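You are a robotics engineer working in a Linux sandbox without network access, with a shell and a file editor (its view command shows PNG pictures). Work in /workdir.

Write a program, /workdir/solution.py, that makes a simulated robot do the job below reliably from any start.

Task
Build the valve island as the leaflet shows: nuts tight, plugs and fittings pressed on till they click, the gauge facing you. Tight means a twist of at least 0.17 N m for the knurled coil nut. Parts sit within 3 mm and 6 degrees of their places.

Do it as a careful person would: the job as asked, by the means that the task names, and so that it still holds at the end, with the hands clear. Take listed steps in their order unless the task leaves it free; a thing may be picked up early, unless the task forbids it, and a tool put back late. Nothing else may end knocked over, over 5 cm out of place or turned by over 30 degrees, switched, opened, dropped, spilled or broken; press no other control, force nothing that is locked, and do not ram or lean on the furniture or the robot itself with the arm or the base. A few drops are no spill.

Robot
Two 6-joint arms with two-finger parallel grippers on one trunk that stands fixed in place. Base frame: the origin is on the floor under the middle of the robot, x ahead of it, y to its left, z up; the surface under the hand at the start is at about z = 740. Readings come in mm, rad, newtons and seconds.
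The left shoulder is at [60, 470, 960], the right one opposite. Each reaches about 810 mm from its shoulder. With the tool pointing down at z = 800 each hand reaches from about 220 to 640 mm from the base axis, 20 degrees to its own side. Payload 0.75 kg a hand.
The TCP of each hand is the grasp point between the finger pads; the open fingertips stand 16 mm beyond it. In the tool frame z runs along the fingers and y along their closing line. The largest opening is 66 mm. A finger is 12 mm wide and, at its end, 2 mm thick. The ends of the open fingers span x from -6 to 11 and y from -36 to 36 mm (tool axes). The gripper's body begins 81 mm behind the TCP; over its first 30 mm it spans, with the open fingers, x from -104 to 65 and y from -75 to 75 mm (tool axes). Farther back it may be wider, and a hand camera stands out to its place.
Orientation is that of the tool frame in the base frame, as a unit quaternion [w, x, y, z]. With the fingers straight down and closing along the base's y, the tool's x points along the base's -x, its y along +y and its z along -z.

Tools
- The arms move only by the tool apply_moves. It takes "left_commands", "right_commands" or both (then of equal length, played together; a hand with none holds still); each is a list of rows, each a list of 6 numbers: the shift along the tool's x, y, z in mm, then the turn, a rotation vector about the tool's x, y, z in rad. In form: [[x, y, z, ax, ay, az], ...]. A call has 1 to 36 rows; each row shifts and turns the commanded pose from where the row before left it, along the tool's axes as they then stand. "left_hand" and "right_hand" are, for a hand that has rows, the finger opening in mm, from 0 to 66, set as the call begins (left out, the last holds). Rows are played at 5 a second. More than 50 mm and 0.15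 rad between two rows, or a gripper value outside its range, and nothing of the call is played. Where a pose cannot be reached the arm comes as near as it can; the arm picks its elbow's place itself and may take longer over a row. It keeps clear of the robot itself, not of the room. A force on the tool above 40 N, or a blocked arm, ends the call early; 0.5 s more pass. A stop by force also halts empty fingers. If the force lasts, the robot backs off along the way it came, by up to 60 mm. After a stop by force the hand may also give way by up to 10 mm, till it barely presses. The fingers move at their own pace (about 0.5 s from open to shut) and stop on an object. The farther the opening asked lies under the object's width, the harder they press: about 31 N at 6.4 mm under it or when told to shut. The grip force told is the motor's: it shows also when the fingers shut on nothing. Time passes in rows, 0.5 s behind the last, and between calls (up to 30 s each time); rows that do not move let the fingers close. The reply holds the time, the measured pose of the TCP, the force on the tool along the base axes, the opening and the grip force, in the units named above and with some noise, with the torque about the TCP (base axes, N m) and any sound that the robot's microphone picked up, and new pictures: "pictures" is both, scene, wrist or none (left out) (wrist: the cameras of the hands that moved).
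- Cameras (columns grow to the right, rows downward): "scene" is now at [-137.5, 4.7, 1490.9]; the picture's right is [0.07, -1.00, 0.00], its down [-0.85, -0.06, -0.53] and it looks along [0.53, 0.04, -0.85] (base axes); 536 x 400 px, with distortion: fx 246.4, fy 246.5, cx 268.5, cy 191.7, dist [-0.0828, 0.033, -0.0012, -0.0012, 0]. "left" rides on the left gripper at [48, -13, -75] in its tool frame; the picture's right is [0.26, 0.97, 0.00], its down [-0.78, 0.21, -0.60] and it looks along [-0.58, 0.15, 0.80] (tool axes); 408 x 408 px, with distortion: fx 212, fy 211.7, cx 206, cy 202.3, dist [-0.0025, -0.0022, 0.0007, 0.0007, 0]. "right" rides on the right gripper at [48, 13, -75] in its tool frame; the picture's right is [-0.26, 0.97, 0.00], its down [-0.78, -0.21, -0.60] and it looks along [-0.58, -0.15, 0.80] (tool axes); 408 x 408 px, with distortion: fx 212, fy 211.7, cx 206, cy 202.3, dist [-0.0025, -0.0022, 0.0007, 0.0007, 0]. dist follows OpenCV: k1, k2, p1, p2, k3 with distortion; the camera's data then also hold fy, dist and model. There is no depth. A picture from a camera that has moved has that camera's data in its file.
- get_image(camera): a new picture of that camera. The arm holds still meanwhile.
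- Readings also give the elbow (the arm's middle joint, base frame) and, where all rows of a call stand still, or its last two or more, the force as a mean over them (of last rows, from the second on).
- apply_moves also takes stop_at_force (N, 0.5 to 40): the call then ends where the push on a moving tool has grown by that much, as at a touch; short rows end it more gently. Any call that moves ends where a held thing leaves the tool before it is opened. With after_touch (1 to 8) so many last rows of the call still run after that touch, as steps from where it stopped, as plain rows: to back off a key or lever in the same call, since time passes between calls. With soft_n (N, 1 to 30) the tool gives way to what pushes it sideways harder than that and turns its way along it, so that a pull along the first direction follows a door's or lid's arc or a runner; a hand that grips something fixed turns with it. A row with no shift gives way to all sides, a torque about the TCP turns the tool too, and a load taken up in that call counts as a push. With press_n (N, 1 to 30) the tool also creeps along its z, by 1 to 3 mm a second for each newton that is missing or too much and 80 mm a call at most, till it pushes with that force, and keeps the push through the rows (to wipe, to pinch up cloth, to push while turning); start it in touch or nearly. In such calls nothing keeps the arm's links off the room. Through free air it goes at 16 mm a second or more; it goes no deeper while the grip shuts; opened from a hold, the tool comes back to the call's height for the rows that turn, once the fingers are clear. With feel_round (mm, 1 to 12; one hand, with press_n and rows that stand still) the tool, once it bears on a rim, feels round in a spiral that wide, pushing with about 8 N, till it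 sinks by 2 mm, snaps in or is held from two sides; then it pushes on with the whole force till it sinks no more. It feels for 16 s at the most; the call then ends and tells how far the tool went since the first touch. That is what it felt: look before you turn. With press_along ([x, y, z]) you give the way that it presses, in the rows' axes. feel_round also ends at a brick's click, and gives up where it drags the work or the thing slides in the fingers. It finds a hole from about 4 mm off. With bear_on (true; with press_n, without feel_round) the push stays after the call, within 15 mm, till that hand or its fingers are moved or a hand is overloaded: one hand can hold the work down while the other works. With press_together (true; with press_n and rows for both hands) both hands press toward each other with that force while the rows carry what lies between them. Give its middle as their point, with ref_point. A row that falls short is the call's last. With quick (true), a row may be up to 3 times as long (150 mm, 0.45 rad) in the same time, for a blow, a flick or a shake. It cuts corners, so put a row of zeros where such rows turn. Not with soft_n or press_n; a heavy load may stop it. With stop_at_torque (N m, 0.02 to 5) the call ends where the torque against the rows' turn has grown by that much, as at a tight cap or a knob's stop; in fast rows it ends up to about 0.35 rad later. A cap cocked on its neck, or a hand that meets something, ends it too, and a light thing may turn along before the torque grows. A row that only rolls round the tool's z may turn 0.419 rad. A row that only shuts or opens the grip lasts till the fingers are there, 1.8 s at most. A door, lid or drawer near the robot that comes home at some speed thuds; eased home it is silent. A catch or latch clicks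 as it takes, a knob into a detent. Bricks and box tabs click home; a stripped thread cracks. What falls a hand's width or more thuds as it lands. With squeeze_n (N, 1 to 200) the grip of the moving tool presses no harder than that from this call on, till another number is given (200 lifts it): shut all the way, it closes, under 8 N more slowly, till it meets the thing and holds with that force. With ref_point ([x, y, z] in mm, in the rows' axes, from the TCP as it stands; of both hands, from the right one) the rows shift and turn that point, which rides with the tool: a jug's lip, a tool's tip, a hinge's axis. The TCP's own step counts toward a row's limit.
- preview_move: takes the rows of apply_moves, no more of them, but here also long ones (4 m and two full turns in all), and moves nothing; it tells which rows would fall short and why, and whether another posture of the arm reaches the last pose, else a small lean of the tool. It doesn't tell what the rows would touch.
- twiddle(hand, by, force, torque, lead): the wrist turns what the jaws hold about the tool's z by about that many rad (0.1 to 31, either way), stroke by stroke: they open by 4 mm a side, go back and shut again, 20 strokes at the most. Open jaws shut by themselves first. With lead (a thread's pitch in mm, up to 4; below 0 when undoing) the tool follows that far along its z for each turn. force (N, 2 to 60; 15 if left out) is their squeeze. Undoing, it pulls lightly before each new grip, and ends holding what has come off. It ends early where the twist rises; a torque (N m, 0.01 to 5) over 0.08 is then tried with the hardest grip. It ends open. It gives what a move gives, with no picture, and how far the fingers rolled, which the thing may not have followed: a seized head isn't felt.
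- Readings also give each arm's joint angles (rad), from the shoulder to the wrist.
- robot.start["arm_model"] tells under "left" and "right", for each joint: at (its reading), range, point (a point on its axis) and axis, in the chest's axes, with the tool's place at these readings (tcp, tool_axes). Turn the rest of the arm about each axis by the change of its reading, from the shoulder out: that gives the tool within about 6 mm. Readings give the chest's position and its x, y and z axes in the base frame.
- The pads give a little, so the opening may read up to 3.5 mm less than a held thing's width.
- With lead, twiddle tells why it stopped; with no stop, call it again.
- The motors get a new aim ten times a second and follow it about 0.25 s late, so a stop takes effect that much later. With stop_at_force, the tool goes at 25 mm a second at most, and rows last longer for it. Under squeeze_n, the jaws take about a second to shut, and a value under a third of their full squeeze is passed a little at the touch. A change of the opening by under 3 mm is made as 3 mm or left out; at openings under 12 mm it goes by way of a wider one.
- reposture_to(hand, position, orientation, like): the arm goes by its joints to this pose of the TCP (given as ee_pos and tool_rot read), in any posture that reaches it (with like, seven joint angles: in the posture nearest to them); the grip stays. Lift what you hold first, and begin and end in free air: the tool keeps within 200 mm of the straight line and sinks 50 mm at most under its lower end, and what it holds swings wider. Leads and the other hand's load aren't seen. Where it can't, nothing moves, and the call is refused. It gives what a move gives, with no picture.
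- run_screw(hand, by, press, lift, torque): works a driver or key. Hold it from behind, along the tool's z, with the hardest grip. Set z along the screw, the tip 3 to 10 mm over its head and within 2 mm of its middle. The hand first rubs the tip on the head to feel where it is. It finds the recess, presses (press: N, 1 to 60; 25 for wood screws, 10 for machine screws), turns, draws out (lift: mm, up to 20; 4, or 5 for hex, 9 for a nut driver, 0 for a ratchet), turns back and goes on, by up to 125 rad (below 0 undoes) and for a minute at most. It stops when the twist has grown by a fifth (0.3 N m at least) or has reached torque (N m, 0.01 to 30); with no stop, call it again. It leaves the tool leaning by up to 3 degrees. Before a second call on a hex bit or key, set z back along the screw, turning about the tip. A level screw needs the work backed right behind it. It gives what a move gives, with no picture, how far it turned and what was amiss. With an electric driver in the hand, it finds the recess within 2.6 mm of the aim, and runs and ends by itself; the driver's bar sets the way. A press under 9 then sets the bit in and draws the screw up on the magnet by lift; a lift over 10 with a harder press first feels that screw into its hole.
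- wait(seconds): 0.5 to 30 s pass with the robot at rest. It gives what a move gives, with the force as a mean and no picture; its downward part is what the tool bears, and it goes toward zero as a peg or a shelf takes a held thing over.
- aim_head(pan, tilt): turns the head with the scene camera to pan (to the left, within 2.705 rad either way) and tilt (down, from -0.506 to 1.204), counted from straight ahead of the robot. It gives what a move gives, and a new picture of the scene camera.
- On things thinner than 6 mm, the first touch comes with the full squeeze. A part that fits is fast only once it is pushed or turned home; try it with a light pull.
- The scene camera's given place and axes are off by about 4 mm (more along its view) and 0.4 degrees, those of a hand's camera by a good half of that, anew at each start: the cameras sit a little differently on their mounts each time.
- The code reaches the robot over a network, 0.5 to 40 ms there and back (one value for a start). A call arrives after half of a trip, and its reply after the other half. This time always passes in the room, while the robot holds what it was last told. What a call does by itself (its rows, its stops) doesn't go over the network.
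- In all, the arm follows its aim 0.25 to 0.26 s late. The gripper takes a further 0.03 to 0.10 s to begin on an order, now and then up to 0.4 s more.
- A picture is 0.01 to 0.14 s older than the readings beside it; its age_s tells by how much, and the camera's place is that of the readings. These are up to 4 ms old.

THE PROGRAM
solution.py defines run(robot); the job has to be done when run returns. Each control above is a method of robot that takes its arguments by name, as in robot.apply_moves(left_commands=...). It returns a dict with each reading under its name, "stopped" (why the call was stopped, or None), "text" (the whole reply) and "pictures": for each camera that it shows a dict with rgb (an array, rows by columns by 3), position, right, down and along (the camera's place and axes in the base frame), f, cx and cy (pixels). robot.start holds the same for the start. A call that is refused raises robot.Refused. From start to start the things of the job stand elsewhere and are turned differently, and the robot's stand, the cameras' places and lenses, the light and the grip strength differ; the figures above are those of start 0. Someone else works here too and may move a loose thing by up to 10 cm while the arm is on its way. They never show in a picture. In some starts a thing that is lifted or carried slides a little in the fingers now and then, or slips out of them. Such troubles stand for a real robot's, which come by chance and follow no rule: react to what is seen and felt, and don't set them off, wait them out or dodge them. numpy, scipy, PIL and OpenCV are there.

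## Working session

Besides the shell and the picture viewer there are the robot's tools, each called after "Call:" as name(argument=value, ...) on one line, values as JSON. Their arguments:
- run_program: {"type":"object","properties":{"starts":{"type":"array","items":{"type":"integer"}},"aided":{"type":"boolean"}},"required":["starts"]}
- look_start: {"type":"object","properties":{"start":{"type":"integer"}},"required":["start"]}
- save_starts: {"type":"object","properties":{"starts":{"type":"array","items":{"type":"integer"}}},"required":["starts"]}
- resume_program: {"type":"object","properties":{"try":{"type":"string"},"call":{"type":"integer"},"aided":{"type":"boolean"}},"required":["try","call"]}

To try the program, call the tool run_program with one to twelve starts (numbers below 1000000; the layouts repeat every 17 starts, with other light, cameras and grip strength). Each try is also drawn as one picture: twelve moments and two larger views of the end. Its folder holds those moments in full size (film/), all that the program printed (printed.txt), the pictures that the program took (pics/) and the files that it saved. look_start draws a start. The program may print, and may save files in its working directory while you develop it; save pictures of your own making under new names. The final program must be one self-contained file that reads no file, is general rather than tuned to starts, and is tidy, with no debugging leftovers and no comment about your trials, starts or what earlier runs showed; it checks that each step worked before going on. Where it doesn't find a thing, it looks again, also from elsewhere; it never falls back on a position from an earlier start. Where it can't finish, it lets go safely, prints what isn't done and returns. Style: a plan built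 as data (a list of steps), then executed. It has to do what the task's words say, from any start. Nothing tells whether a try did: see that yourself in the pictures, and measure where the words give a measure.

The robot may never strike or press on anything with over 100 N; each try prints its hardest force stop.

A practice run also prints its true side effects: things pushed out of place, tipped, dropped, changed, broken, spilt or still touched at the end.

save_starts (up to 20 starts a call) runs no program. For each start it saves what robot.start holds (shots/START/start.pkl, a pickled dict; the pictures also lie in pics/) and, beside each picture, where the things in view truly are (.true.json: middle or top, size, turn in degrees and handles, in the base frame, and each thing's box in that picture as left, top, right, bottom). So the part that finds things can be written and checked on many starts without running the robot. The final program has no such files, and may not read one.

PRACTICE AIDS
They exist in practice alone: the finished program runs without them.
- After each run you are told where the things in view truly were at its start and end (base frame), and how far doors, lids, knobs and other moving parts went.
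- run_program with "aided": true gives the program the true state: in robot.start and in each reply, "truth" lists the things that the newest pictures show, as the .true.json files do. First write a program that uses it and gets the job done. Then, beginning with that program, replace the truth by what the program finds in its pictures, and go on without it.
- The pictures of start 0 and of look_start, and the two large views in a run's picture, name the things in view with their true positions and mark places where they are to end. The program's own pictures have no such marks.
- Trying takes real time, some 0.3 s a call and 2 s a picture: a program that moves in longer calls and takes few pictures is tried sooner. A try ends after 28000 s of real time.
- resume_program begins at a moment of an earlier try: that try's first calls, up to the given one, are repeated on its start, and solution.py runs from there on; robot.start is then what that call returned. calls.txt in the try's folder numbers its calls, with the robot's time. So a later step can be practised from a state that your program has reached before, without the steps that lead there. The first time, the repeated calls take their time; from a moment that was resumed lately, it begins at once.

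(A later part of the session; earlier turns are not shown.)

```bash
cd /workdir && cat src/e_bench.py
```

```text
# ---------------------------------------------------------------- what stands where

class Thing:
    """A loose thing. It is doubtful while it may lie another way round than it seems to."""

    def __init__(self, kind, pose):
        self.kind, self.shape, self.pose, self.doubtful = kind, SHAPES[kind], pose, False

    @property
    def body(self):
        return self.shape, self.pose

    @property
    def middle(self):
        return apply(self.pose, middle_of(self.kind))

    def spun(self, *angles):
        """Its pose, turned about the vertical through its bulk by each angle."""
        bulk = apply(self.pose, self.shape[0].centre) if self.kind == "plug" else self.middle
        return [about(frame(bulk), turn(Z, angle), self.pose) for angle in angles]

    def twins(self):
        """All its poses in which its bulk fills about the same space."""
        bulk, is_round = self.shape[0], KINDS[self.kind].round
        centre, size = middle_of(self.kind) if is_round else bulk.centre, np.ptp(bulk.corners, axis=0)
        if bulk.barrel:
            axis = unit(bulk.barrel[1] - bulk.barrel[0])
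            turns = [rot(axis * math.radians(roll)) @ rot(flip * Y)
                     for roll in range(0, 360, 360 if is_round else 12) for flip in (0, np.pi)]
        else:
            turns = [R for R in Rotation.create_group("O").as_matrix() if np.abs(np.abs(R) @ size - size).max() < 3]
        return [self.pose @ frame(centre, R) @ frame(-centre) for R in turns]


# A thing as fitted to pictures: its merit from 0 to 1, the weight of the evidence for it, and by
# how many the edge points that agree outnumber those that do not.
Find = namedtuple("Find", "thing merit evidence surplus")
NOTHING = Find(None, 0.0, 0.0, 0.0)


def best_of(finds, measure="evidence"):
    return max(finds, key=lambda find: getattr(find, measure), default=NOTHING)


def disk(radius):
    return cv2.getStructuringElement(cv2.MORPH_ELLIPSE, (2 * radius + 1,) * 2)


def block_first(kinds):
    return sorted(set(kinds), key=lambda kind: (kind != "block", kind))


class Bench:
    """The island as far as it is built, the loose things, and the parts of the table seen to be bare."""

    CORNER, CELLS = np.array([100, -650]), np.array([800, 1300])  # a map of the table in millimetres
    STRANGER = 45  # the height allowed for whatever is not known

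    def __init__(self, pose, wanted):
        self.pose, self.fitted = pose, {}
        self.things, self.missing = [], list(wanted)
        self.last_seen, self.unsought = {}, set(wanted)
        self.tried = []  # the tool poses at which the part of this step has been reached for
        self.bare = np.zeros(self.CELLS, np.uint8)
        self.claim((self.island, pose))

    @staticmethod
    def find_manifold(view):
        """The manifold's pose in a picture of the head's camera, or None."""
        shape, level = SHAPES["manifold"], shift(560, 0, TABLE + DECK)
        starts = sweep(view, shape, [level @ turn(Z, a) for a in range(-30, 31, 6)], grid(150, 210, 7), keep=6)
        best = max((fit(view, shape, pose, (10, 10, 0.1, 0.05, 0.05, 5), reaches=(3, 2, 2, 2)) for pose in starts),
                   key=lambda seen: seen.count, default=Fit(level))
        note("manifold", best.share, best.count, best.pose[:3, 3], heading(best.pose))
        return best.pose if best.share > 0.6 else None

    @property
    def island(self):
        return SHAPES["manifold"] + [solid for _, solids in self.fitted.values() for solid in solids]

    def bodies(self, but=None):
        return [(self.island, self.pose)] + [thing.body for thing in self.things if thing is not but]

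    def of_kind(self, *kinds):
        return [thing for thing in self.things if thing.kind in kinds]

    def holes(self):
        return [block.pose @ shift(*hole) for block in self.of_kind("block") for hole in BLOCK_HOLES]

    def in_block(self, thing):
        return thing.kind in FITTINGS and any(gap(hole, thing.pose)[0] < 6 for hole in self.holes())

    def together(self, thing):
        """A thing and whatever moves with it: the block and the fittings in it go as one."""
        group = self.of_kind("block") + list(filter(self.in_block, self.things))
        return group if thing in group else [thing]

    def build_in(self, name, kind, place):
        self.fitted[name] = place, [solid.moved(place) for solid in SHAPES[kind]]

    @contextlib.contextmanager
    def without(self, name):
        """The island as it would be without one of its parts."""
        whole = self.fitted
        self.fitted = {other: entry for other, entry in whole.items() if other != name}
        try:
            yield
        finally:
            self.fitted = whole

    def lose(self, *things):
        for thing in things:
            if thing in self.things:
                note("lost", thing.kind)
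                self.things.remove(thing)
                self.missing.append(thing.kind)
                self.unsought.add(thing.kind)
                self.last_seen[thing.kind] = [np.r_[thing.middle[:2], TABLE + 15]]

    def within_work(self, points):
        local = apply(inv(self.pose), points)
        return (np.abs(local[..., 0] + 90) < 290) & (np.abs(local[..., 1]) < 460)

    # -- the map

    def outlines(self, bodies):
        """The top height and the outline on the map of each solid, the lowest first."""
        pieces = [apply(pose, solid.corners) for shape, pose in bodies for solid in shape]
        return [(p[:, 2].max() - TABLE, cv2.convexHull(np.int32((p[:, :2] - self.CORNER).round()[:, ::-1])))
                for p in sorted(pieces, key=lambda p: p[:, 2].max())]

    def claim(self, body):
        """The table under and around a known thing holds no stranger."""
        for _, outline in self.outlines([body]):
            cv2.fillConvexPoly(self.bare, outline, 1)
            cv2.polylines(self.bare, [outline], True, 1, 36)

    def distrust(self, point):
        """Something unknown lies at about this point."""
        cv2.circle(self.bare, np.int32(point[:2] - self.CORNER)[::-1].tolist(), 45, 0, -1)

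    def heights(self, but=None):
        """How high things stand on each cell. What is unknown behind the island may be a tall stand."""
        solid = cv2.morphologyEx(cv2.morphologyEx(self.bare, cv2.MORPH_CLOSE, disk(5)), cv2.MORPH_OPEN, disk(8))
        unknown = cv2.distanceTransform(1 - solid, cv2.DIST_L2, 3)
        behind = np.arange(self.CELLS[0])[:, None] + self.CORNER[0] > self.pose[0, 3] + 50
        heights = np.uint8(np.where(unknown > 0, np.minimum(self.STRANGER + 1.5 * unknown * behind, 255), 0))
        for height, outline in self.outlines(self.bodies(but)):
            cv2.fillConvexPoly(heights, outline, int(np.clip(round(height), 0, 255)))
        return heights

    # -- looking

    def take_in(self, view):
        """Balance a picture's colours on the mat, and note where the table shows bare."""
        pixels = view.lattice(6).reshape(-1, 2)
        table = self.within_work(view.onto(pixels, TABLE))
        table &= cast(self.bodies() + view.hiding, view.pose[:3, 3], view.rays(pixels))[1] < 0
        view.balance(pixels[table] if table.sum() > 30 else pixels)
        plain = cv2.erode(cv2.medianBlur(np.uint8(view.plain & ~view.covered(view.hiding)), 5), disk(1))
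        cells = np.stack(np.mgrid[1:self.CELLS[0]:4, 1:self.CELLS[1]:4], -1) + self.CORNER
        pixels = view.project(np.dstack([cells, np.full(cells.shape[:2], TABLE)]))
        self.bare |= np.kron(view.sample(pixels, plain) & view.inside(pixels), np.ones((4, 4), np.uint8))

    def vacated(self, view):
        """The loose things in whose places the picture shows bare mat."""
        gone = []
        for thing in self.things:
            bulk = thing.shape[0]
            pixels = view.project(apply(thing.pose, 0.7 * bulk.corners + 0.3 * bulk.centre))
            if (view.inside(pixels) & view.sample(pixels[None], np.uint8(view.plain))[0]).mean() > 0.85:
                gone.append(thing)
        return gone

    def blotches(self, view, kind, known):
        """Points above the table where the picture shows, on the mat, a patch of the kind's colour and size."""
        mask = np.uint8(resembles(view.tones, SHAPES[kind][0].colour) & ~known)
        mask = cv2.morphologyEx(cv2.morphologyEx(mask, cv2.MORPH_CLOSE, disk(1)), cv2.MORPH_OPEN, np.ones((2, 2)))
        count, labels, stats, centres = cv2.connectedComponentsWithStats(mask)
        if count < 2:
            return []
        points = view.onto(centres[1:], TABLE + 15)
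        depth = (points - view.pose[:3, 3]) @ view.pose[:3, 2]
        size = stats[1:, 4] * (depth / view.focal[0]) ** 2 / np.sort(np.ptp(corners_of(kind), axis=0))[1:].prod()
        good = []
        for i in np.flatnonzero((size > 0.2) & (size < 3.5) & self.within_work(points)):
            close = cv2.dilate(np.uint8(labels == i + 1), disk(2))
            around = (cv2.dilate(close, disk(4)) > close) & ~known
            if view.plain[around].sum() > 0.35 * around.sum():
                good.append(i)
        return [points[i] for i in sorted(good, key=lambda i: abs(math.log(size[i])))]

    def rate(self, view, kind, pose, sigma, but=None):
        """Fit a kind at a pose."""
        shape, others = SHAPES[kind], self.bodies(but) + view.hiding
        seen = fit(view, shape, pose, sigma, others, (5, 3, 2, 2), pivot=frame(apply(pose, middle_of(kind))))
        alike, shown, area = likeness(view, shape, seen.pose, others)
        merit = seen.share * min(alike + 0.25, 1) * min(shown + 0.35, 1) * min(seen.count / 25, 1)
        evidence = (seen.share * alike) ** 2 * (seen.count * area) ** 0.5 * (1 if slant(pose) < 30 else 0.9)
        return Find(Thing(kind, seen.pose), merit, evidence, seen.count * (2 - 1 / max(seen.share, 0.01)))

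    def match(self, view, kind, poses, moves, but=None):
        """The best fit of a kind at or near any of the poses."""
        shape, others = SHAPES[kind], self.bodies(but) + view.hiding
        rated = functools.partial(self.rate, view, kind, sigma=(4, 4, 1.2, 0.7, 0.7, 8), but=but)
        best = best_of(map(rated, sweep(view, shape, poses, moves, others, keep=min(2 + len(poses) // 15, 8))))
        if best.merit > 0.3 and not KINDS[kind].round:
            for pose in best.thing.spun(*((90, 180, 270) if kind == "plug" else (180,))):
                best = best_of([best, *map(rated, sweep(view, shape, [pose], grid(4, 4, 1), others, keep=1))])
        note("  match", kind, round(best.merit, 2), best.thing and (best.thing.pose[:3, 3], round(heading(best.thing.pose)), round(slant(best.thing.pose))))
        return best

    def guesses(self, view, kind, known, tumbled):
        """Groups of poses at which a thing of this kind may stand, each with the shifts to try."""
        is_round = KINDS[kind].round
        if kind in FITTINGS:
            for hole in self.holes():
                if all(gap(hole, other.pose)[0] > 10 for other in self.of_kind(*FITTINGS)):
                    yield [hole @ turn(Z, a) for a in range(0, 360, 360 if is_round else 90)], grid(3, 3, 1.5)
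            if not tumbled:
                return
        for x, y, _ in self.blotches(view, kind, known)[:5]:
            if kind == "block":
                yield [shift(x, y, TABLE) @ turn(Z, a) for a in range(-90, 90, 6)], grid(30, 30, 3)
            else:
                yield [shift(x, y, TABLE) @ turn(Z, a) @ resting(kind, up)
                       for up in (KINDS[kind].rests if tumbled else [Z])
                       for a in range(0, 360, 360 if is_round and up[2] else 12)], grid(14, 14, 2)

    def search(self, views, tumbled=False):
        """Look for what is missing in pictures that were taken in. Weak finds are taken last, and only
        of things that stand upright."""
        weak = []
        for view in views:
            known = view.covered(self.bodies() + view.hiding) if self.missing else None
            for kind in block_first(self.missing):
                for poses, moves in self.guesses(view, kind, known, tumbled):
                    find = self.match(view, kind, poses, moves)
                    if find.merit > 0.75:
                        self.adopt(find.thing, doubtful=tumbled and kind != "block" and not self.in_block(find.thing))
                    elif find.merit > 0.5 and not tumbled:
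                        weak.append(find)
                    if kind not in self.missing:
                        break
        for find in sorted(weak, key=lambda find: -find.merit):
            self.adopt(find.thing)

    def oddness(self, view, kind, points):
        """How much the picture shows, about each point, of the kind's colours in place of those expected."""
        pixels, bodies = view.lattice(2), self.bodies()
        _, struck, facing = cast(bodies, view.pose[:3, 3], view.rays(pixels))
        tones = view.sample(pixels, view.tones).reshape(-1, 3)

        def unlike(colour, shade):
            return norm(chroma(tones - tone(colour))) + 0.3 * np.abs(lightness(tones - tone(colour)) + shade)

        expected = np.array([solid.colour for shape, _ in bodies for solid in shape] + [MAT])[struck]
        own = np.min([unlike(solid.colour, 0.2) for solid in SHAPES[kind]], 0)
        odd = (own < 0.3) & (own + 0.08 < unlike(expected, 0.6 * (1 - facing[:, 2].clip(0))))
        odd = np.where(view.covered(view.hiding)[::2, ::2], 0.3, odd.reshape(pixels.shape[:2]))
        return view.sample(view.project(points) / 2, cv2.GaussianBlur(np.float32(np.pad(odd[1:-1, 1:-1], 1)), (0, 0), 5))

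    def sunk(self, thing):
        """Whether a thing would reach into the table or into something known."""
        corners = apply(thing.pose, corners_of(thing.kind))
        inside = any(solid.holds(apply(inv(pose), corners), -4) for shape, pose in self.bodies() for solid in shape)
        return corners[:, 2].min() < TABLE - 5 or (inside and not self.in_block(thing))

    def weigh(self, views, kind, pose, doubts):
        """Fit a kind to several pictures in turn, with less doubt (mm) in each round."""
        for doubt, view in itertools.product(doubts, views):
            pose = self.rate(view, kind, pose, doubt * np.array([1, 1, 1, 2, 2, 2])).thing.pose
        _, merits, evidence, surplus = zip(*(self.rate(view, kind, pose, (1, 1, 1, 0.5, 0.5, 0.5)) for view in views))
        return Find(Thing(kind, pose), np.median(merits), sum(evidence) * np.mean(merits), sum(surplus))

    def rummage(self, views, kind, near, reach):
        """Look about a point, in several pictures at once, for a thing that lies anyhow on anything."""
        points = (grid(reach, reach, 4) + (*near[:2], TABLE))[:, None] + np.outer(range(8, 120, 4), Z)
        odd = np.array([self.oddness(view, kind, points) for view in views])
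        rank, best = odd.prod(0), NOTHING
        for _ in range(2):
            peak = np.unravel_index(rank.argmax(), rank.shape)
            rank[norm(points - points[peak]) < 35] = 0
            view, poses = views[odd[(..., *peak)].argmax()], frame(points[peak]) @ every_way(kind)
            starts = sweep(view, SHAPES[kind], poses, grid(14, 14, 2), self.bodies() + view.hiding, keep=15)
            best = best_of([best, *(self.weigh([view, *views], kind, pose, (6, 4, 2, 1)) for pose in starts)])
            note("  rummage", kind, points[peak], round(best.merit, 2), best.thing and (best.thing.middle, round(slant(best.thing.pose))))
            if best.merit > 0.7:
                break
        return best

    def settle(self, views, guess):
        """Where exactly a thing lies and which way round, from pictures of all its sides."""
        best = self.weigh(views, guess.kind, guess.pose, (6, 4, 2, 1))
        if best.merit < 0.7:
            best = best_of([best, self.rummage(views, guess.kind, guess.middle, 24)])
        finds = [self.weigh(views, guess.kind, pose, (2, 1)) for pose in best.thing.twins()]
        note("  settle", guess.kind, round(best.merit, 2), sorted([(round(f.surplus), round(f.merit, 2), self.sunk(f.thing)) for f in finds])[::-1][:3])
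        return best_of([find for find in finds if not self.sunk(find.thing)], "surplus")

    def adopt(self, thing, doubtful=False):
        if thing.kind in self.missing and all(norm(other.middle - thing.middle) > 16 for other in self.things):
            thing.doubtful = doubtful
            self.things.append(thing)
            self.missing.remove(thing.kind)
            self.claim(thing.body)
```

```bash
cd /workdir && cat src/f_plan.py src/h_run.py
```

```text
# ---------------------------------------------------------------- choosing grasps and ways

PLAYS = 9.0, 6.5, 4.0  # how much wider than a part the fingers open, as there is room
HOVER = 38.0  # the height over a grasp from which the hand looks at the part
# The costs of setting a part down and taking it anew, of letting it topple, and of a dead end.
REGRASP, TOPPLE, HOPELESS = 9.0, 60.0, 200.0
DOWN = frame(rotation=np.diag([-1.0, 1, -1]))


def leaning(azimuth, lean, roll):
    """The tool pointing down, leaning toward an azimuth, rolled about its fingers (degrees)."""
    return turn(Z, azimuth) @ turn(Y, -lean) @ DOWN @ turn(Z, roll)


@functools.lru_cache(maxsize=None)
def hand_points(opening):
    """Points on the hand in the tool frame, and the grade of the margin that each needs."""
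    points = []
    for side, share in itertools.product((1, -1), (0, 0.06, 0.12, 0.18, 0.25, 0.32, 0.42, 0.54, 0.68, 0.84, 1)):
        xs, ys = np.linspace(-1.5 - 23.1 * share, 8.4 + 14.6 * share, 3), np.linspace(6 * share, 1.7 + 27 * share, 3)
        points += [(xs[i], side * (opening / 2 + ys[j]), 16.2 - 66.2 * share, 1 + (share > 0.3))
                   for i, j in ((0, 0), (2, 0), (0, 2), (2, 2), (1, 2), (0, 1), (2, 1))[:7 if share > 0.3 else 5]]
    points += itertools.product((-22, 27), np.outer((1, -1), opening / 2 + np.array([7, 16, 26])).flat, (-56, -68), [2])
    points += itertools.product((-40, 0, 40), np.linspace(-75, 75, 9), [-81], [3])
    points += itertools.product((-40, 40), np.linspace(-75, 75, 9), [-111], [3])
    points += itertools.product([65], (-32, -11, 11, 32), (-78, -111), [3])
    points += itertools.product((-104, -83, -62), (-22, 0, 22), (-98, -135), [3])
    points += itertools.product((-45, 45), (-30, 0, 30), (-155, -200), [3])
    points = np.array(points, np.float32)
    return points[:, :3], points[:, 3].astype(int)


class Terrain:
    """The heights on the table, widened by margins of six grades."""

    SIDEWAYS, UPWARD = (0, 1, 2, 4, 8, 16), np.array([0, 0.5, 1.5, 3.5, 7, 14], np.float32)

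    def __init__(self, heights):
        self.heights, maps = heights, [heights]
        for more in np.diff(self.SIDEWAYS, prepend=0):
            maps.append(cv2.dilate(maps[-1], disk(more)))
        self.maps = np.array(maps[1:]).reshape(len(self.SIDEWAYS), -1)

    def room(self, tools, points, *gradings):
        """For each grading of the points and each tool pose: the least height left over."""
        x, y, z = np.float32(tools[:, :3]).transpose(1, 0, 2) @ np.float32(np.c_[points, np.ones(len(points))].T)
        i, j = (np.clip(v - corner + 0.5, 0, size - 1).astype(np.int32)
                for v, corner, size in zip((x, y), Bench.CORNER.tolist(), Bench.CELLS.tolist()))
        cells = i * int(Bench.CELLS[1]) + j
        return [(z - TABLE - self.maps[grades, cells] - self.UPWARD[grades]).min(1) for grades in gradings]

    def crowding(self, tools, width):
        """A cost for each tool pose round a part of this width that grows as the hand comes near things."""
        points, grades = hand_points(width + PLAYS[0])
        cost = np.zeros(len(tools))
        for first in range(0, len(tools), 1000):
            rooms = self.room(tools[first:first + 1000], points, grades, grades + 1, grades + 2)
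            cost[first:first + 1000] = (4, 3, 1) @ (np.array(rooms) < 0)
        tight = np.flatnonzero(cost > 7)
        points, grades = hand_points(width + PLAYS[-1])
        spare, bare = self.room(tools[tight], points, grades, grades - 1)
        cost[tight] += np.where(bare < 0, np.inf, 25 * (spare < 0))
        return cost

    def opening(self, tool, width):
        """How far the fingers can open round a part."""
        return width + next((play for play in PLAYS if self.room(tool[None], *hand_points(width + play))[0] > 0), PLAYS[-1])

    def way(self, arm, goal, points):
        """Joint angles from where the arm is to a goal, in the lowest arc that keeps the points clear."""
        start = arm.joints

        def arc(rise, count):
            u = np.arange(1, count + 1)[:, None] / count
            return start + ease(u) * (goal - start) - rise * np.sin(np.pi * u) * np.eye(6)[1]

        for rise in (0, 0.03, 0.06, 0.1, 0.15, 0.22, 0.3):
            tools = np.array([arm.true_pose(q) for q in (start, *arc(rise, 50))])
            tips = tools[:, :2, :3] @ PAD + tools[:, :2, 3]
            away = np.minimum(*(norm(tips - tips[end]) + 40 * norm(tools[:, :2, 1] - tools[end, :2, 1]) for end in (0, -1)))
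            rooms = self.room(tools, points, *(np.full(len(points), grade) for grade in (2, 3, 4, 5)))
            if all((room[away > 2 * margin] > 0).all() for room, margin in zip(rooms, self.SIDEWAYS[2:])):
                break
        return arc(rise, int(np.abs(goal - start).max() / 0.11 + 30 * rise) + 5)

    def vantage(self, arms, point, distance, tilt, azimuth=0, rolls=(0, 180)):
        """An arm and a tool pose from which the camera sees a point beyond the fingertips."""
        best = np.inf, None, None
        for arm in arms:
            tools = np.array([leaning(*angles) for angles in itertools.product(range(-90, 91, 10), range(0, 61, 5), rolls)])
            sights = tools[:, :3, :3] @ unit(arm.told_mount[:3, 2] + 0.8 * Z)
            tools[:, :3, 3] = point - distance * sights - tools[:, :3, :3] @ arm.told_mount[:3, 3]
            wanted = (turn(Z, azimuth) @ turn(Y, -tilt))[:3, :3] @ -Z
            cost = arm.strain(tools) + self.crowding(shift(z=-20) @ tools, 60) + 15 * norm(sights - wanted) ** 2
            if cost.min() < best[0]:
                best = cost.min(), arm, tools[cost.argmin()]
        if best[1] is None:
            raise Trouble("there is no place to look from")
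        return best[1:]

    def stroke(self, arms, pivot, width):
        """For turning a nut about an upright pivot: the arm, the tool pose at azimuth zero, and the
        azimuths of the longest stroke that is free."""
        azimuths, best = np.arange(130, -131, -4), (0, None, None, None)
        turns = np.array([pivot @ turn(Z, a) for a in azimuths])
        for arm, lean, roll in itertools.product(arms, range(20, 58, 3), (0, 180)):
            grasp = leaning(0, lean, roll) @ frame(-PAD)
            cost = (np.maximum(arm.strain(turns @ grasp), arm.strain(shift(z=30) @ turns @ grasp))
                    + self.crowding(turns @ grasp, width))
            for first, count in itertools.product(range(len(azimuths)), range(6, 27, 2)):
                run = cost[first:first + count]
                worth = len(run) / (8 + run.max() + roll / 90)
                if worth > best[0]:
                    best = worth, arm, grasp, azimuths[first:first + count]
        if best[1] is None:
            raise Trouble("there is no room to turn the nut")
        return best[1], best[2], np.linspace(best[3][0], best[3][-1], len(best[3]) // 2 + 1)


@functools.lru_cache(maxsize=None)
def grasps_of(kind):
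    """All tool poses that grip a kind, in its frame; for each the part's width and the drawback."""
    found = []
    for (point, axis, width, drawback), side in itertools.product(KINDS[kind].grips, (1, -1)):
        ahead = np.cross(X, axis) if abs(axis[0]) < 0.01 else Z
        level = frame(point, np.array([np.cross(side * axis, ahead), side * axis, ahead]).T)
        for grasp in (level @ turn(Y, angle) @ frame(-PAD) for angle in range(0, 360, 4)):
            hand = apply(grasp, hand_points(width + PLAYS[0])[0])
            sight = unit(apply(grasp, CAMERA) - point)
            end_on = 30 * max(abs(sight[2]) - 0.8, 0) * KINDS[kind].round  # so seen, its pose is hard to measure
            if not any(solid.holds(hand, 1) for solid in SHAPES[kind]):
                found.append((grasp, width, drawback + end_on))
    return [np.array(column) for column in zip(*found)]


def squeezed(kind, held, grasp):
    """A part's pose in the tool frame once the fingers have closed on it: square to them, and with
    the point of the grip midway between them."""
    axis = grasp[:3, 1]
    if kind != "gauge":
        axis = np.sign(axis) * (np.abs(axis) == np.abs(axis).max())
    swing = np.cross(held[:3, :3] @ axis, Y)
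    held = about(frame(PAD), frame(rotation=rot(unit(swing) * math.asin(norm(swing)))), held)
    return shift(y=-apply(held @ grasp, PAD)[1]) @ held


def same_as(kind, pose):
    """The poses that a thing cannot be told from."""
    return np.array([pose @ turn(Z, a) for a in (range(0, 360, 10) if KINDS[kind].round else [0])])


# One carry: the arm, the part's pose as it is taken, the tool's pose on it, its width there, the
# pose to which it goes, and whether that is its seat.
Carry = namedtuple("Carry", "cost arm start grasp width goal home")


class Route:
    """The cheapest way to bring a thing to its seat: in one carry, or by way of the table."""

    def __init__(self, bench, arms, thing, seat):
        self.arms, self.thing, self.kind, self.tried = arms, thing, KINDS[thing.kind], bench.tried
        self.terrain, self.seats = Terrain(bench.heights(but=thing)), same_as(thing.kind, seat)

    def cost(self, arm, grasps, widths, poses, lift=HOVER):
        """For each grasp (rows) and each pose of the part (columns): the cost of holding it so."""
        askew, steep = (grasps[:, :3, axis] @ poses[:, 2, :3].T for axis in (1, 2))
        pairs = np.nonzero((np.abs(askew) < 0.48) & (steep < -0.35))
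        tools = poses[pairs[1]] @ grasps[pairs[0]]
        value = np.maximum(arm.strain(tools), arm.strain(shift(z=lift) @ tools))
        value += 12 * askew[pairs] ** 2 + 1.5 * (1 + steep[pairs])
        for width in np.unique(widths):
            some = np.isfinite(value) & (widths[pairs[0]] == width)
            value[some] += self.terrain.crowding(tools[some], width)
        cost = np.full(steep.shape, np.inf)
        cost[pairs] = value
        return cost

    def seating(self, arm, grasps, widths):
        """The cost of each grasp at each seat; a nut needs room for its first turn."""
        cost = self.cost(arm, grasps, widths, self.seats, self.kind.mouth + 28)
        return 1.5 * (np.maximum(cost, np.roll(cost, 4, axis=1)) if self.kind.joint == "thread" else cost)

    def spots(self):
        """Poses on bare table between the arms at which the part can be set down, and their drawbacks."""
        room = cv2.distanceTransform(np.uint8(self.terrain.heights == 0), cv2.DIST_L2, 3)
        needed = np.ptp(corners_of(self.thing.kind), axis=0).max() / 2 + 12
        places = np.int32(grid(120, 200, 10)[:, :2] + (410, 0))
        free = room[tuple((places - Bench.CORNER).T)]
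        chosen = []
        for i in np.argsort(norm((places - (420, 0)) * (0.6, 1)) - 2 * np.minimum(free, needed + 25)):
            if free[i] > needed and len(chosen) < 10 and all(norm(places[i] - places[k]) > 35 for k in chosen):
                chosen.append(i)
        if not chosen:
            raise Trouble("there is no free place on the table")
        rests = list(zip(self.kind.rests, [0] + [2] * 5))[:1 if slant(self.thing.pose) < 30 else None]
        rests += [(up, TOPPLE) for up in (Z, self.thing.pose[2, :3]) if topples(self.thing.kind, up)]
        spots = [(shift(*places[i], TABLE) @ turn(Z, a) @ resting(self.thing.kind, up),
                  max(needed + 25 - free[i], 0) / 12 + drawback)
                 for i in chosen for a in range(0, 360, 15) for up, drawback in rests]
        return [np.array(column) for column in zip(*spots)]

    def remaining(self):
        """For each spot, the cost of getting on from there to the seat."""
        every, (spots, awkward) = grasps_of(self.thing.kind), self.spots
        grasps, widths, drawbacks = (column[every[2] < LAST_RESORT] for column in every)
        table = np.vstack([self.cost(arm, grasps, widths, spots) for arm in self.arms])
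        onward = direct = np.concatenate([self.seating(arm, grasps, widths).min(1) for arm in self.arms])
        for _ in range(5):
            remaining = (table + (onward + np.tile(drawbacks, 2))[:, None]).min(0) + REGRASP
            remaining = np.where(awkward < TOPPLE, remaining, 0) + awkward
            onward = np.minimum(direct, (table + remaining).min(1))
        return np.minimum(remaining, HOPELESS)

    def offer(self, arm, starts, grasps, widths, spent, home):
        """The best carry with any of these grasps, to the seat or to the table."""
        goals = self.seats if home else self.spots[0]
        rows = np.flatnonzero(np.isfinite(spent))
        if not len(rows):
            return Carry(np.inf, arm, None, None, None, None, home)
        if home:
            cost = self.seating(arm, grasps[rows], widths[rows])
        else:
            cost = self.cost(arm, grasps[rows], widths[rows], goals) + self.remaining
        cost += spent[rows, None]
        row, column = np.unravel_index(cost.argmin(), cost.shape)
        return Carry(cost[row, column], arm, starts[rows[row]], grasps[rows[row]], widths[rows[row]], goals[column], home)

    def first_carry(self, home):
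        """The best carry that starts from where the thing lies."""
        (grasps, widths, drawbacks), starts = grasps_of(self.thing.kind), same_as(self.thing.kind, self.thing.pose)
        tools, offers = starts @ grasps[:, None], []
        repeats = sum(norm(tools[..., :3, 3] - tool[:3, 3]) + 30 * norm(tools[..., :3, 0] - tool[:3, 0]) < 16
                      for tool in self.tried)
        for arm in self.arms:
            taking = self.cost(arm, grasps, widths, starts) + 4 * repeats
            offers.append(self.offer(arm, starts[taking.argmin(1)], grasps, widths, taking.min(1) + drawbacks, home))
        return min(offers, key=lambda carry: carry.cost)

    def allows(self, arm, grasp, width, pose):
        return np.isfinite(self.cost(arm, grasp[None], np.array([width]), pose[None], 10)).all()

    def carry_on(self, arm, held, width, home):
        """The best end of a carry for a part that sits in the fingers at this pose."""
        return self.offer(arm, [None], inv(held)[None], np.array([width]), np.zeros(1), home)


def choose_carry(routes):
    """The route, among those of parts of one kind, that starts best, and its first carry."""
    offers = [(route.first_carry(True), route) for route in routes]
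    if min(carry.cost for carry, _ in offers) > REGRASP + 5:
        for route in sorted(routes, key=lambda route: route.thing.pose[0, 3]):
            offers.append((route.first_carry(False), route))
            if np.isfinite(offers[-1][0].cost):
                break
    carry, route = min(offers, key=lambda offer: offer[0].cost)
    if carry.cost > HOPELESS:
        route.thing.doubtful = True
        raise Trouble(f"no hand can bring the {route.thing.kind} to its place")
    return route, carry


# ---------------------------------------------------------------- the plan

# A step acts on a named part of some kind, whose place is given on another part or on the manifold.
Step = namedtuple("Step", "action name kind base place")


def leaflet():
    """The steps of the leaflet, in its order."""
    plan = [Step("fit", f"{colour} valve", f"{colour} valve", None, shift(POST_X, y)) for colour, y in STATIONS.items()]
    plan += [Step("fit", f"{colour} coil", "coil", f"{colour} valve", shift(z=VALVE_TOP)) for colour in STATIONS]
    plan += [Step(action, f"{colour} nut", "nut", f"{colour} valve", shift(z=COIL_TOP))
             for colour in STATIONS for action in ("fit", "tighten")]
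    plan += [Step("fit", f"{colour} plug", "plug", f"{colour} coil", shift(TAB_X - POST_X + 0.5, 0, LEDGE_TOP - VALVE_TOP - 0.4))
             for colour in STATIONS]
    plan += [Step("fit", f"{port} {kind}", kind, None, shift(*PORTS[port], PORT_TOP - 11))
             for port, kind in (("rear left", "silencer"), ("front left", "silencer"),
                                ("front right", "elbow"), ("rear right", "gauge"))]
    return plan


def run(robot):
    plan, worker = leaflet(), Worker(robot)
    try:
        worker.survey(["block"] + [step.kind for step in plan if step.action == "fit"])
        while plan:
            worker.carry_out(plan[0])
            plan.pop(0)
    except Trouble as trouble:
        print(f"Stopped: {trouble}.")
        print("Not done: " + ", ".join(f"{step.action} {step.name}" for step in plan) + ".")
    else:
        print("The valve island is built.")
    worker.retire()
```

```bash
cd /workdir && sed -n 1,300p src/g_skills.py
```

```text
# ---------------------------------------------------------------- the work

# Looks at the start, for the left arm (mirrored for the right): a point in the manifold's frame,
# the distance, the tilt from the vertical, and the roll of the hand.
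SURVEY = [((0, 30, 0), 270, 42, 0), ((0, 30, 0), 200, 55, 0), ((0, 50, 0), 230, 28, 180),
          ((30, 250, -15), 280, 22, 180), ((-150, 190, -15), 280, 18, 180)]
# Tilts from the vertical, and azimuths, from which a missing thing is looked for in turn.
VIEWPOINTS = [(15, 0), (35, 55), (35, -55), (45, 0), (25, 80), (25, -80), (8, 40)]
# Push (N) and rocking (degrees), one after the other for as long as a part sticks.
EASING = [(0, 1), (1, 2), (2, 2.5), (3, 3), (4, 3), (5, 3), (6, 3), (8, 3)]
GENTLE = [(0, 1), (2, 1.5), (3, 1.5), (4, 2), (6, 2), (8, 2)]
PRESSING = [(8, 1), (11, 1), (14, 1), (17, 0.7), (20, 0.7), (23, 0.5), (26, 0.5)]
PITCH, NUT_WIDTH, NUT_GRIP = 1.25, 25.0, 10.0
TIGHT = 0.2  # N m, a little more than the job asks for
ATTEMPTS = 8


class Worker:
    """Carries out steps with one arm at a time, while the other is parked."""

    def __init__(self, robot):
        self.link = Link(robot)
        self.arms = [Arm(self.link, name) for name in ("left", "right")]
        self.arm = self.bench = self.route = None
        self.viewpoints = itertools.cycle(VIEWPOINTS)
        self.load = self.held = self.width = None  # the thing in the fingers, its pose there, its width

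    @property
    def holding(self):
        return self.load is not None and self.arm.opening > self.width - 3

    # -- getting about

    def travel(self, arm, goal, opening=None):
        """Go over the things on the table to a pose or to joint angles."""
        if self.arm not in (None, arm):
            self.park()
        self.arm = arm
        arm.anchor()
        arm.forget_local_error()
        points = hand_points(round(arm.opening if opening is None else opening))[0]
        if self.load:
            points = np.vstack([points, apply(self.held, corners_of(self.load.kind))])
        heights = self.bench.heights(but=self.load) if self.bench else np.zeros(Bench.CELLS, np.uint8)
        arm.follow(Terrain(heights).way(arm, goal if goal.ndim == 1 else arm.solve(goal), points), opening=opening)

    def park(self):
        if self.arm:
            self.travel(self.arm, np.r_[Arm.PARKED[:5], np.clip(self.arm.joints[5], -2, 2)])
            self.arm = None

    def rise(self, height):
        """Go straight up, as far as the arm reaches."""
        poses = np.array([shift(z=z) @ self.arm.pose for z in np.linspace(0, height, math.ceil(height / 9) + 1)[1:]])
        reachable = self.arm.inverse(frame(-self.arm.errors[9:12]) @ poses)[:, 2] > 0.4
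        self.arm.follow([self.arm.solve(pose) for pose in poses[reachable]] or [self.arm.aim])

    # -- looking

    def register(self, view, others=(), wide=False):
        """Correct the arm's calibration by where the island shows. Returns whether it was seen."""
        arm, island, pose = self.arm, self.bench.island, self.bench.pose
        others = [*view.hiding, *others, *(thing.body for thing in self.bench.things if thing is not self.load)]
        pivot = frame(apply(view.pose, (0, 0, 130)))
        if wide:
            starts = sweep(view, island, [about(pivot, turn(Z, a), pose) for a in (-6, -3, 0, 3, 6)], grid(30, 30, 2.5), others)
            seen = max((fit(view, island, start, (10, 10, 10, 4, 4, 4), others, (8, 6, 4, 3, 2, 2), pivot, pose)
                        for start in starts), key=lambda seen: seen.count, default=Fit(pose))
        else:
            seen = fit(view, island, pose, (3, 3, 3, 1.5, 1.5, 1.5), others, (7, 5, 4, 3, 2, 2), pivot)
        note("  register", wide, round(seen.share, 2), seen.count, twist(inv(pivot) @ seen.pose @ inv(pose) @ pivot) * DEG)
        if seen.share < 0.55 or seen.count < 60:
            return False
        q, in_camera = arm.joints, inv(view.pose) @ seen.pose
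        arm.forget_local_error()
        arm.learn(lambda e: twist(inv(pivot) @ arm.true_pose(q, e) @ arm.mount(e) @ in_camera @ inv(pose) @ pivot),
                  seen.information / 4)
        view.pose, view.hiding = arm.pose @ arm.mount(), [arm.fingers()]
        return True

    def align(self, view, others=()):
        if not (self.register(view, others) or self.register(view, others, wide=True)):
            raise Trouble("the island does not show")

    def look(self, arms, point, *viewpoint, **options):
        """A picture of a point, taken with the camera of the best placed arm."""
        self.travel(*Terrain(self.bench.heights()).vantage(arms, point, *viewpoint, **options), opening=66)
        return self.arm.view()

    def overview(self):
        """A picture of the head's camera."""
        view = View(self.link.picture("scene"))
        self.bench.take_in(view)
        return view

    def survey(self, wanted):
        """Find the manifold, calibrate the arms on it, and find the loose parts."""
        for arm in self.arms:
            if not arm.calibrate_mount(arm.view(self.link.robot.start["pictures"][arm.name])):
                arm.calibrate_mount(arm.view())
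        for arm in self.arms:
            self.travel(arm, Arm.PARKED)
        self.arm = None
        for pan, tilt in ((0, 1.0), (-0.2, 0.9), (0.2, 0.9), (0, 0.7)):
            overview = View(self.link.call("aim_head", pan=pan, tilt=tilt)["pictures"]["scene"])
            pose = Bench.find_manifold(overview)
            if pose is not None:
                break
        else:
            raise Trouble("the manifold is not to be seen")
        self.bench, views = Bench(pose, wanted), [overview]
        self.bench.take_in(overview)
        for arm in self.arms:
            known = False
            for (x, y, z), distance, tilt, roll in SURVEY:
                view = self.look([arm], apply(pose, (x, -arm.side * y, z)), distance, tilt, 15 * arm.side, [roll])
                known |= self.register(view, wide=not known) or (y < 100 and self.register(view, wide=True))
                self.bench.take_in(view)
                views.append(view)
        self.bench.search(sorted(views, key=lambda view: (view is overview, view.pose[2, 2])))
        note("survey: missing", self.bench.missing)

    def glance(self, point, *viewpoint):
        """A list with a picture of a point, taken in; empty if no hand can look there."""
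        try:
            view = self.look(self.arms, point, *viewpoint)
        except Trouble:
            return []
        self.register(view)
        self.bench.take_in(view)
        return [view]

    def look_for(self, kind):
        """Search for a missing thing: in an overview, and from several sides wherever that hints at it."""
        self.park()
        bench, overview = self.bench, self.overview()
        known, missing = overview.covered(bench.bodies()), bench.missing.count(kind)
        hints = bench.blotches(overview, kind, known)[:4] + bench.last_seen.get(kind, [])
        if kind in FITTINGS:
            hints += [block.middle for block in bench.of_kind("block")]
        series = [(hint, []) for hint in hints]
        for viewpoint, (hint, views) in itertools.product(itertools.islice(self.viewpoints, 3), series):
            views += self.glance(hint, 210, *viewpoint)
            bench.search(views[-1:], tumbled=True)
            if bench.missing.count(kind) < missing:
                return
        for hint, views in reversed(series):
            if len(views) > 1 and bench.missing.count(kind) == missing:
                find = bench.rummage(views, kind, hint, 100)
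                if find.merit > 0.5:
                    bench.adopt(find.thing, doubtful=True)

    def examine(self, thing):
        """Look at a thing from all sides, to be sure how it lies."""
        views = [view for azimuth in (0, 90, 180, -90) for view in self.glance(thing.middle, 175, 40, azimuth)]
        self.bench.lose(thing)
        find = self.bench.settle(views, thing) if views else NOTHING
        note("  examined", thing.kind, round(find.merit, 2), find.thing and (find.thing.middle, find.thing.pose[2, :3], round(heading(find.thing.pose))))
        if find.merit > 0.45:
            self.bench.adopt(find.thing)

    def take_stock(self, needed):
        """Look once for whatever has gone missing, so that the hands keep clear of it, and again for
        the kind that is needed."""
        bench = self.bench
        for kind in block_first(bench.unsought | ({needed} if not bench.of_kind(needed) else set())):
            if kind in bench.missing:
                self.look_for(kind)
        for thing in [thing for thing in bench.things if thing.doubtful]:
            self.examine(thing)
        bench.unsought.clear()
        if not bench.of_kind(needed):
            raise Trouble(f"no {needed} is to be seen")

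    def review(self, thing):
        """Look closely at a loose thing, and notice what else has gone from its place."""
        bench, view = self.bench, self.arm.view()
        bench.take_in(view)
        upright_round = KINDS[thing.kind].round and abs(thing.pose[2, 2]) > 0.95
        find = bench.match(view, thing.kind, thing.spun(*((0,) if upright_round else (-10, 0, 10))),
                           grid(12, 12, 1.5), but=thing)
        gone = ([thing] if find.merit < 0.55 else []) + bench.vacated(view) + bench.vacated(self.overview())
        for other in gone:
            bench.lose(*bench.together(other))
        if gone:
            bench.search([view], tumbled=True)
            raise Trouble(f"the {gone[0].kind} is not where it was")
        thing.pose = find.thing.pose

    def check_hold(self, view):
        """Measure how the load sits in the fingers, where it may have slid or swung."""
        arm, shape = self.arm, self.load.shape
        others, pivot, pose = view.hiding + self.bench.bodies(but=self.load), arm.pose @ frame(PAD), arm.pose @ self.held

        def fitted(start):
            return fit(view, shape, start, (2, 1, 2, 3, 5, 3), others, (8, 6, 4, 3, 2, 2), pivot)

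        seen = fitted(pose)
        if seen.share < 0.72:
            swings = [about(pivot, turn(Y, angle), pose) for angle in range(-45, 46, 5)]
            starts = sweep(view, shape, swings, grid(15, 0, 1.5, 15) @ pivot[:3, :3].T, others)
            rival = max(map(fitted, starts), key=lambda other: other.share, default=seen)
            seen = rival if rival.share > seen.share + 0.1 and rival.count > 0.7 * seen.count else seen
        note("  hold", round(seen.share, 2), seen.count, twist(inv(pivot) @ seen.pose @ inv(pose) @ pivot) * DEG)
        if seen.share < 0.4 or not self.holding:
            raise Trouble(f"the {self.load.kind} does not sit right in the fingers")
        self.held = inv(arm.pose) @ seen.pose

    def sight(self):
        """Measure the load and the island in one picture."""
        view = self.arm.view()
        self.check_hold(view)
        self.align(view, [(self.load.shape, self.arm.pose @ self.held)])

    def inspect(self, step, expected, search=0.0):
        """How a part sits on the island, as an offset from its seat, or None if it does not show
        there. It is looked for at an expected height, and up to so far above and below."""
        view, shape, seat = self.arm.view(), SHAPES[step.kind], self.seat(step)
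        pose = seat @ shift(z=expected)
        with self.bench.without(step.name):
            self.align(view, [(shape, pose)])
            others = view.hiding + self.bench.bodies()
            starts = [pose] + (sweep(view, shape, [pose], grid(0, 0, 1, search), others) if search else [])
            seen = max((fit(view, shape, start, (1, 1, 3, 1.5, 1.5, 4), others, (5, 4, 3, 2, 2)) for start in starts),
                       key=lambda seen: seen.count)
        note("  inspect", step.name, round(seen.share, 2), seen.count, twist(inv(seat) @ seen.pose) * DEG)
        return inv(seat) @ seen.pose if seen.share > 0.5 else None

    # -- taking and leaving

    def take(self, kind, seat, thing=None):
        """Pick up the given thing, or whichever of a kind is best placed."""
        bench = self.bench
        self.take_stock(kind)
        things = [thing] if thing in bench.things else bench.of_kind(kind)
        route, carry = choose_carry([Route(bench, self.arms, other, seat) for other in things])
        thing = route.thing
        for _ in range(3):
            arm, thing.pose = carry.arm, carry.start
            note("take", kind, arm.name, round(carry.cost, 1), thing.pose[:3, 3], apply(carry.grasp, PAD), carry.home)
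            tool = thing.pose @ carry.grasp
            bench.tried.append(tool)
            self.travel(arm, shift(z=HOVER) @ tool, carry.width + PLAYS[0])
            self.review(thing)
            distance, angle = gap(tool, thing.pose @ carry.grasp)
            if distance < 15 and angle < 15 and route.allows(arm, carry.grasp, carry.width, thing.pose):
                break
            route, carry = choose_carry([Route(bench, self.arms, thing, seat)])
        else:
            raise Trouble(f"no steady grasp is found for the {kind}")
        self.route = route
        self.grasp(thing, carry)

    def grasp(self, thing, carry):
        arm, tool = self.arm, thing.pose @ carry.grasp
        opening = self.route.terrain.opening(tool, carry.width)
        above = shift(z=max(apply(thing.pose, corners_of(thing.kind))[:, 2].max() - apply(tool, PAD)[2], 8) + 9) @ tool
        arm.go(above, 6, opening=opening)
        arm.close_in(tool, arm.miss(above))
        if arm.miss(tool)[2] > 4:
            self.bench.lose(thing)
            raise Trouble(f"the fingers do not get round the {thing.kind}")
        arm.grip(0)
        note("  shut", arm.opening, arm.read("gripper_force"))
        if not (0.68 * carry.width if carry.cost < LAST_RESORT else 4) < arm.opening < carry.width + 3:
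            self.bench.lose(thing)
            arm.grip(max(opening, arm.opening + 4))
            raise Trouble(f"the fingers have missed the {thing.kind}")
        self.load, self.width = thing, arm.opening
        self.held = squeezed(thing.kind, inv(arm.pose) @ thing.pose, carry.grasp)
        self.rise(24)

    def let_go(self):
        """Stop pushing, open the fingers as far as there is room, and withdraw them."""
        arm, thing = self.arm, self.load
        thing.pose = arm.pose @ self.held
        opening = Terrain(self.bench.heights(but=thing)).opening(arm.pose, round(self.width) + 1)
        arm.follow([arm.joints] * 2)
        self.load = None
        arm.grip(opening)
        self.rise(HOVER + 4)

    def put_down(self):
        """Set the load on the table, where it is best placed for what follows."""
        arm, thing = self.arm, self.load
        carry = self.route.carry_on(arm, self.held, round(self.width), home=False)
        if not np.isfinite(carry.cost):
            raise Trouble(f"there is no place to set the {thing.kind} down")
        note("put down", thing.kind, carry.goal[:3, 3], round(carry.cost, 1))
        self.travel(arm, shift(z=22) @ carry.goal @ inv(self.held))
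        with contextlib.suppress(Trouble):
            self.check_hold(arm.view())
        if not self.holding:
            raise Trouble(f"the {thing.kind} has slipped out")
        arm.go(shift(z=5) @ carry.goal @ inv(self.held), 6)
        arm.go(carry.goal @ inv(self.held), 2, push=2.5)
        note("  landed", twist(inv(carry.goal) @ arm.pose @ self.held) * DEG)
        x, y, z = (arm.pose @ self.held)[:3, 3]
```

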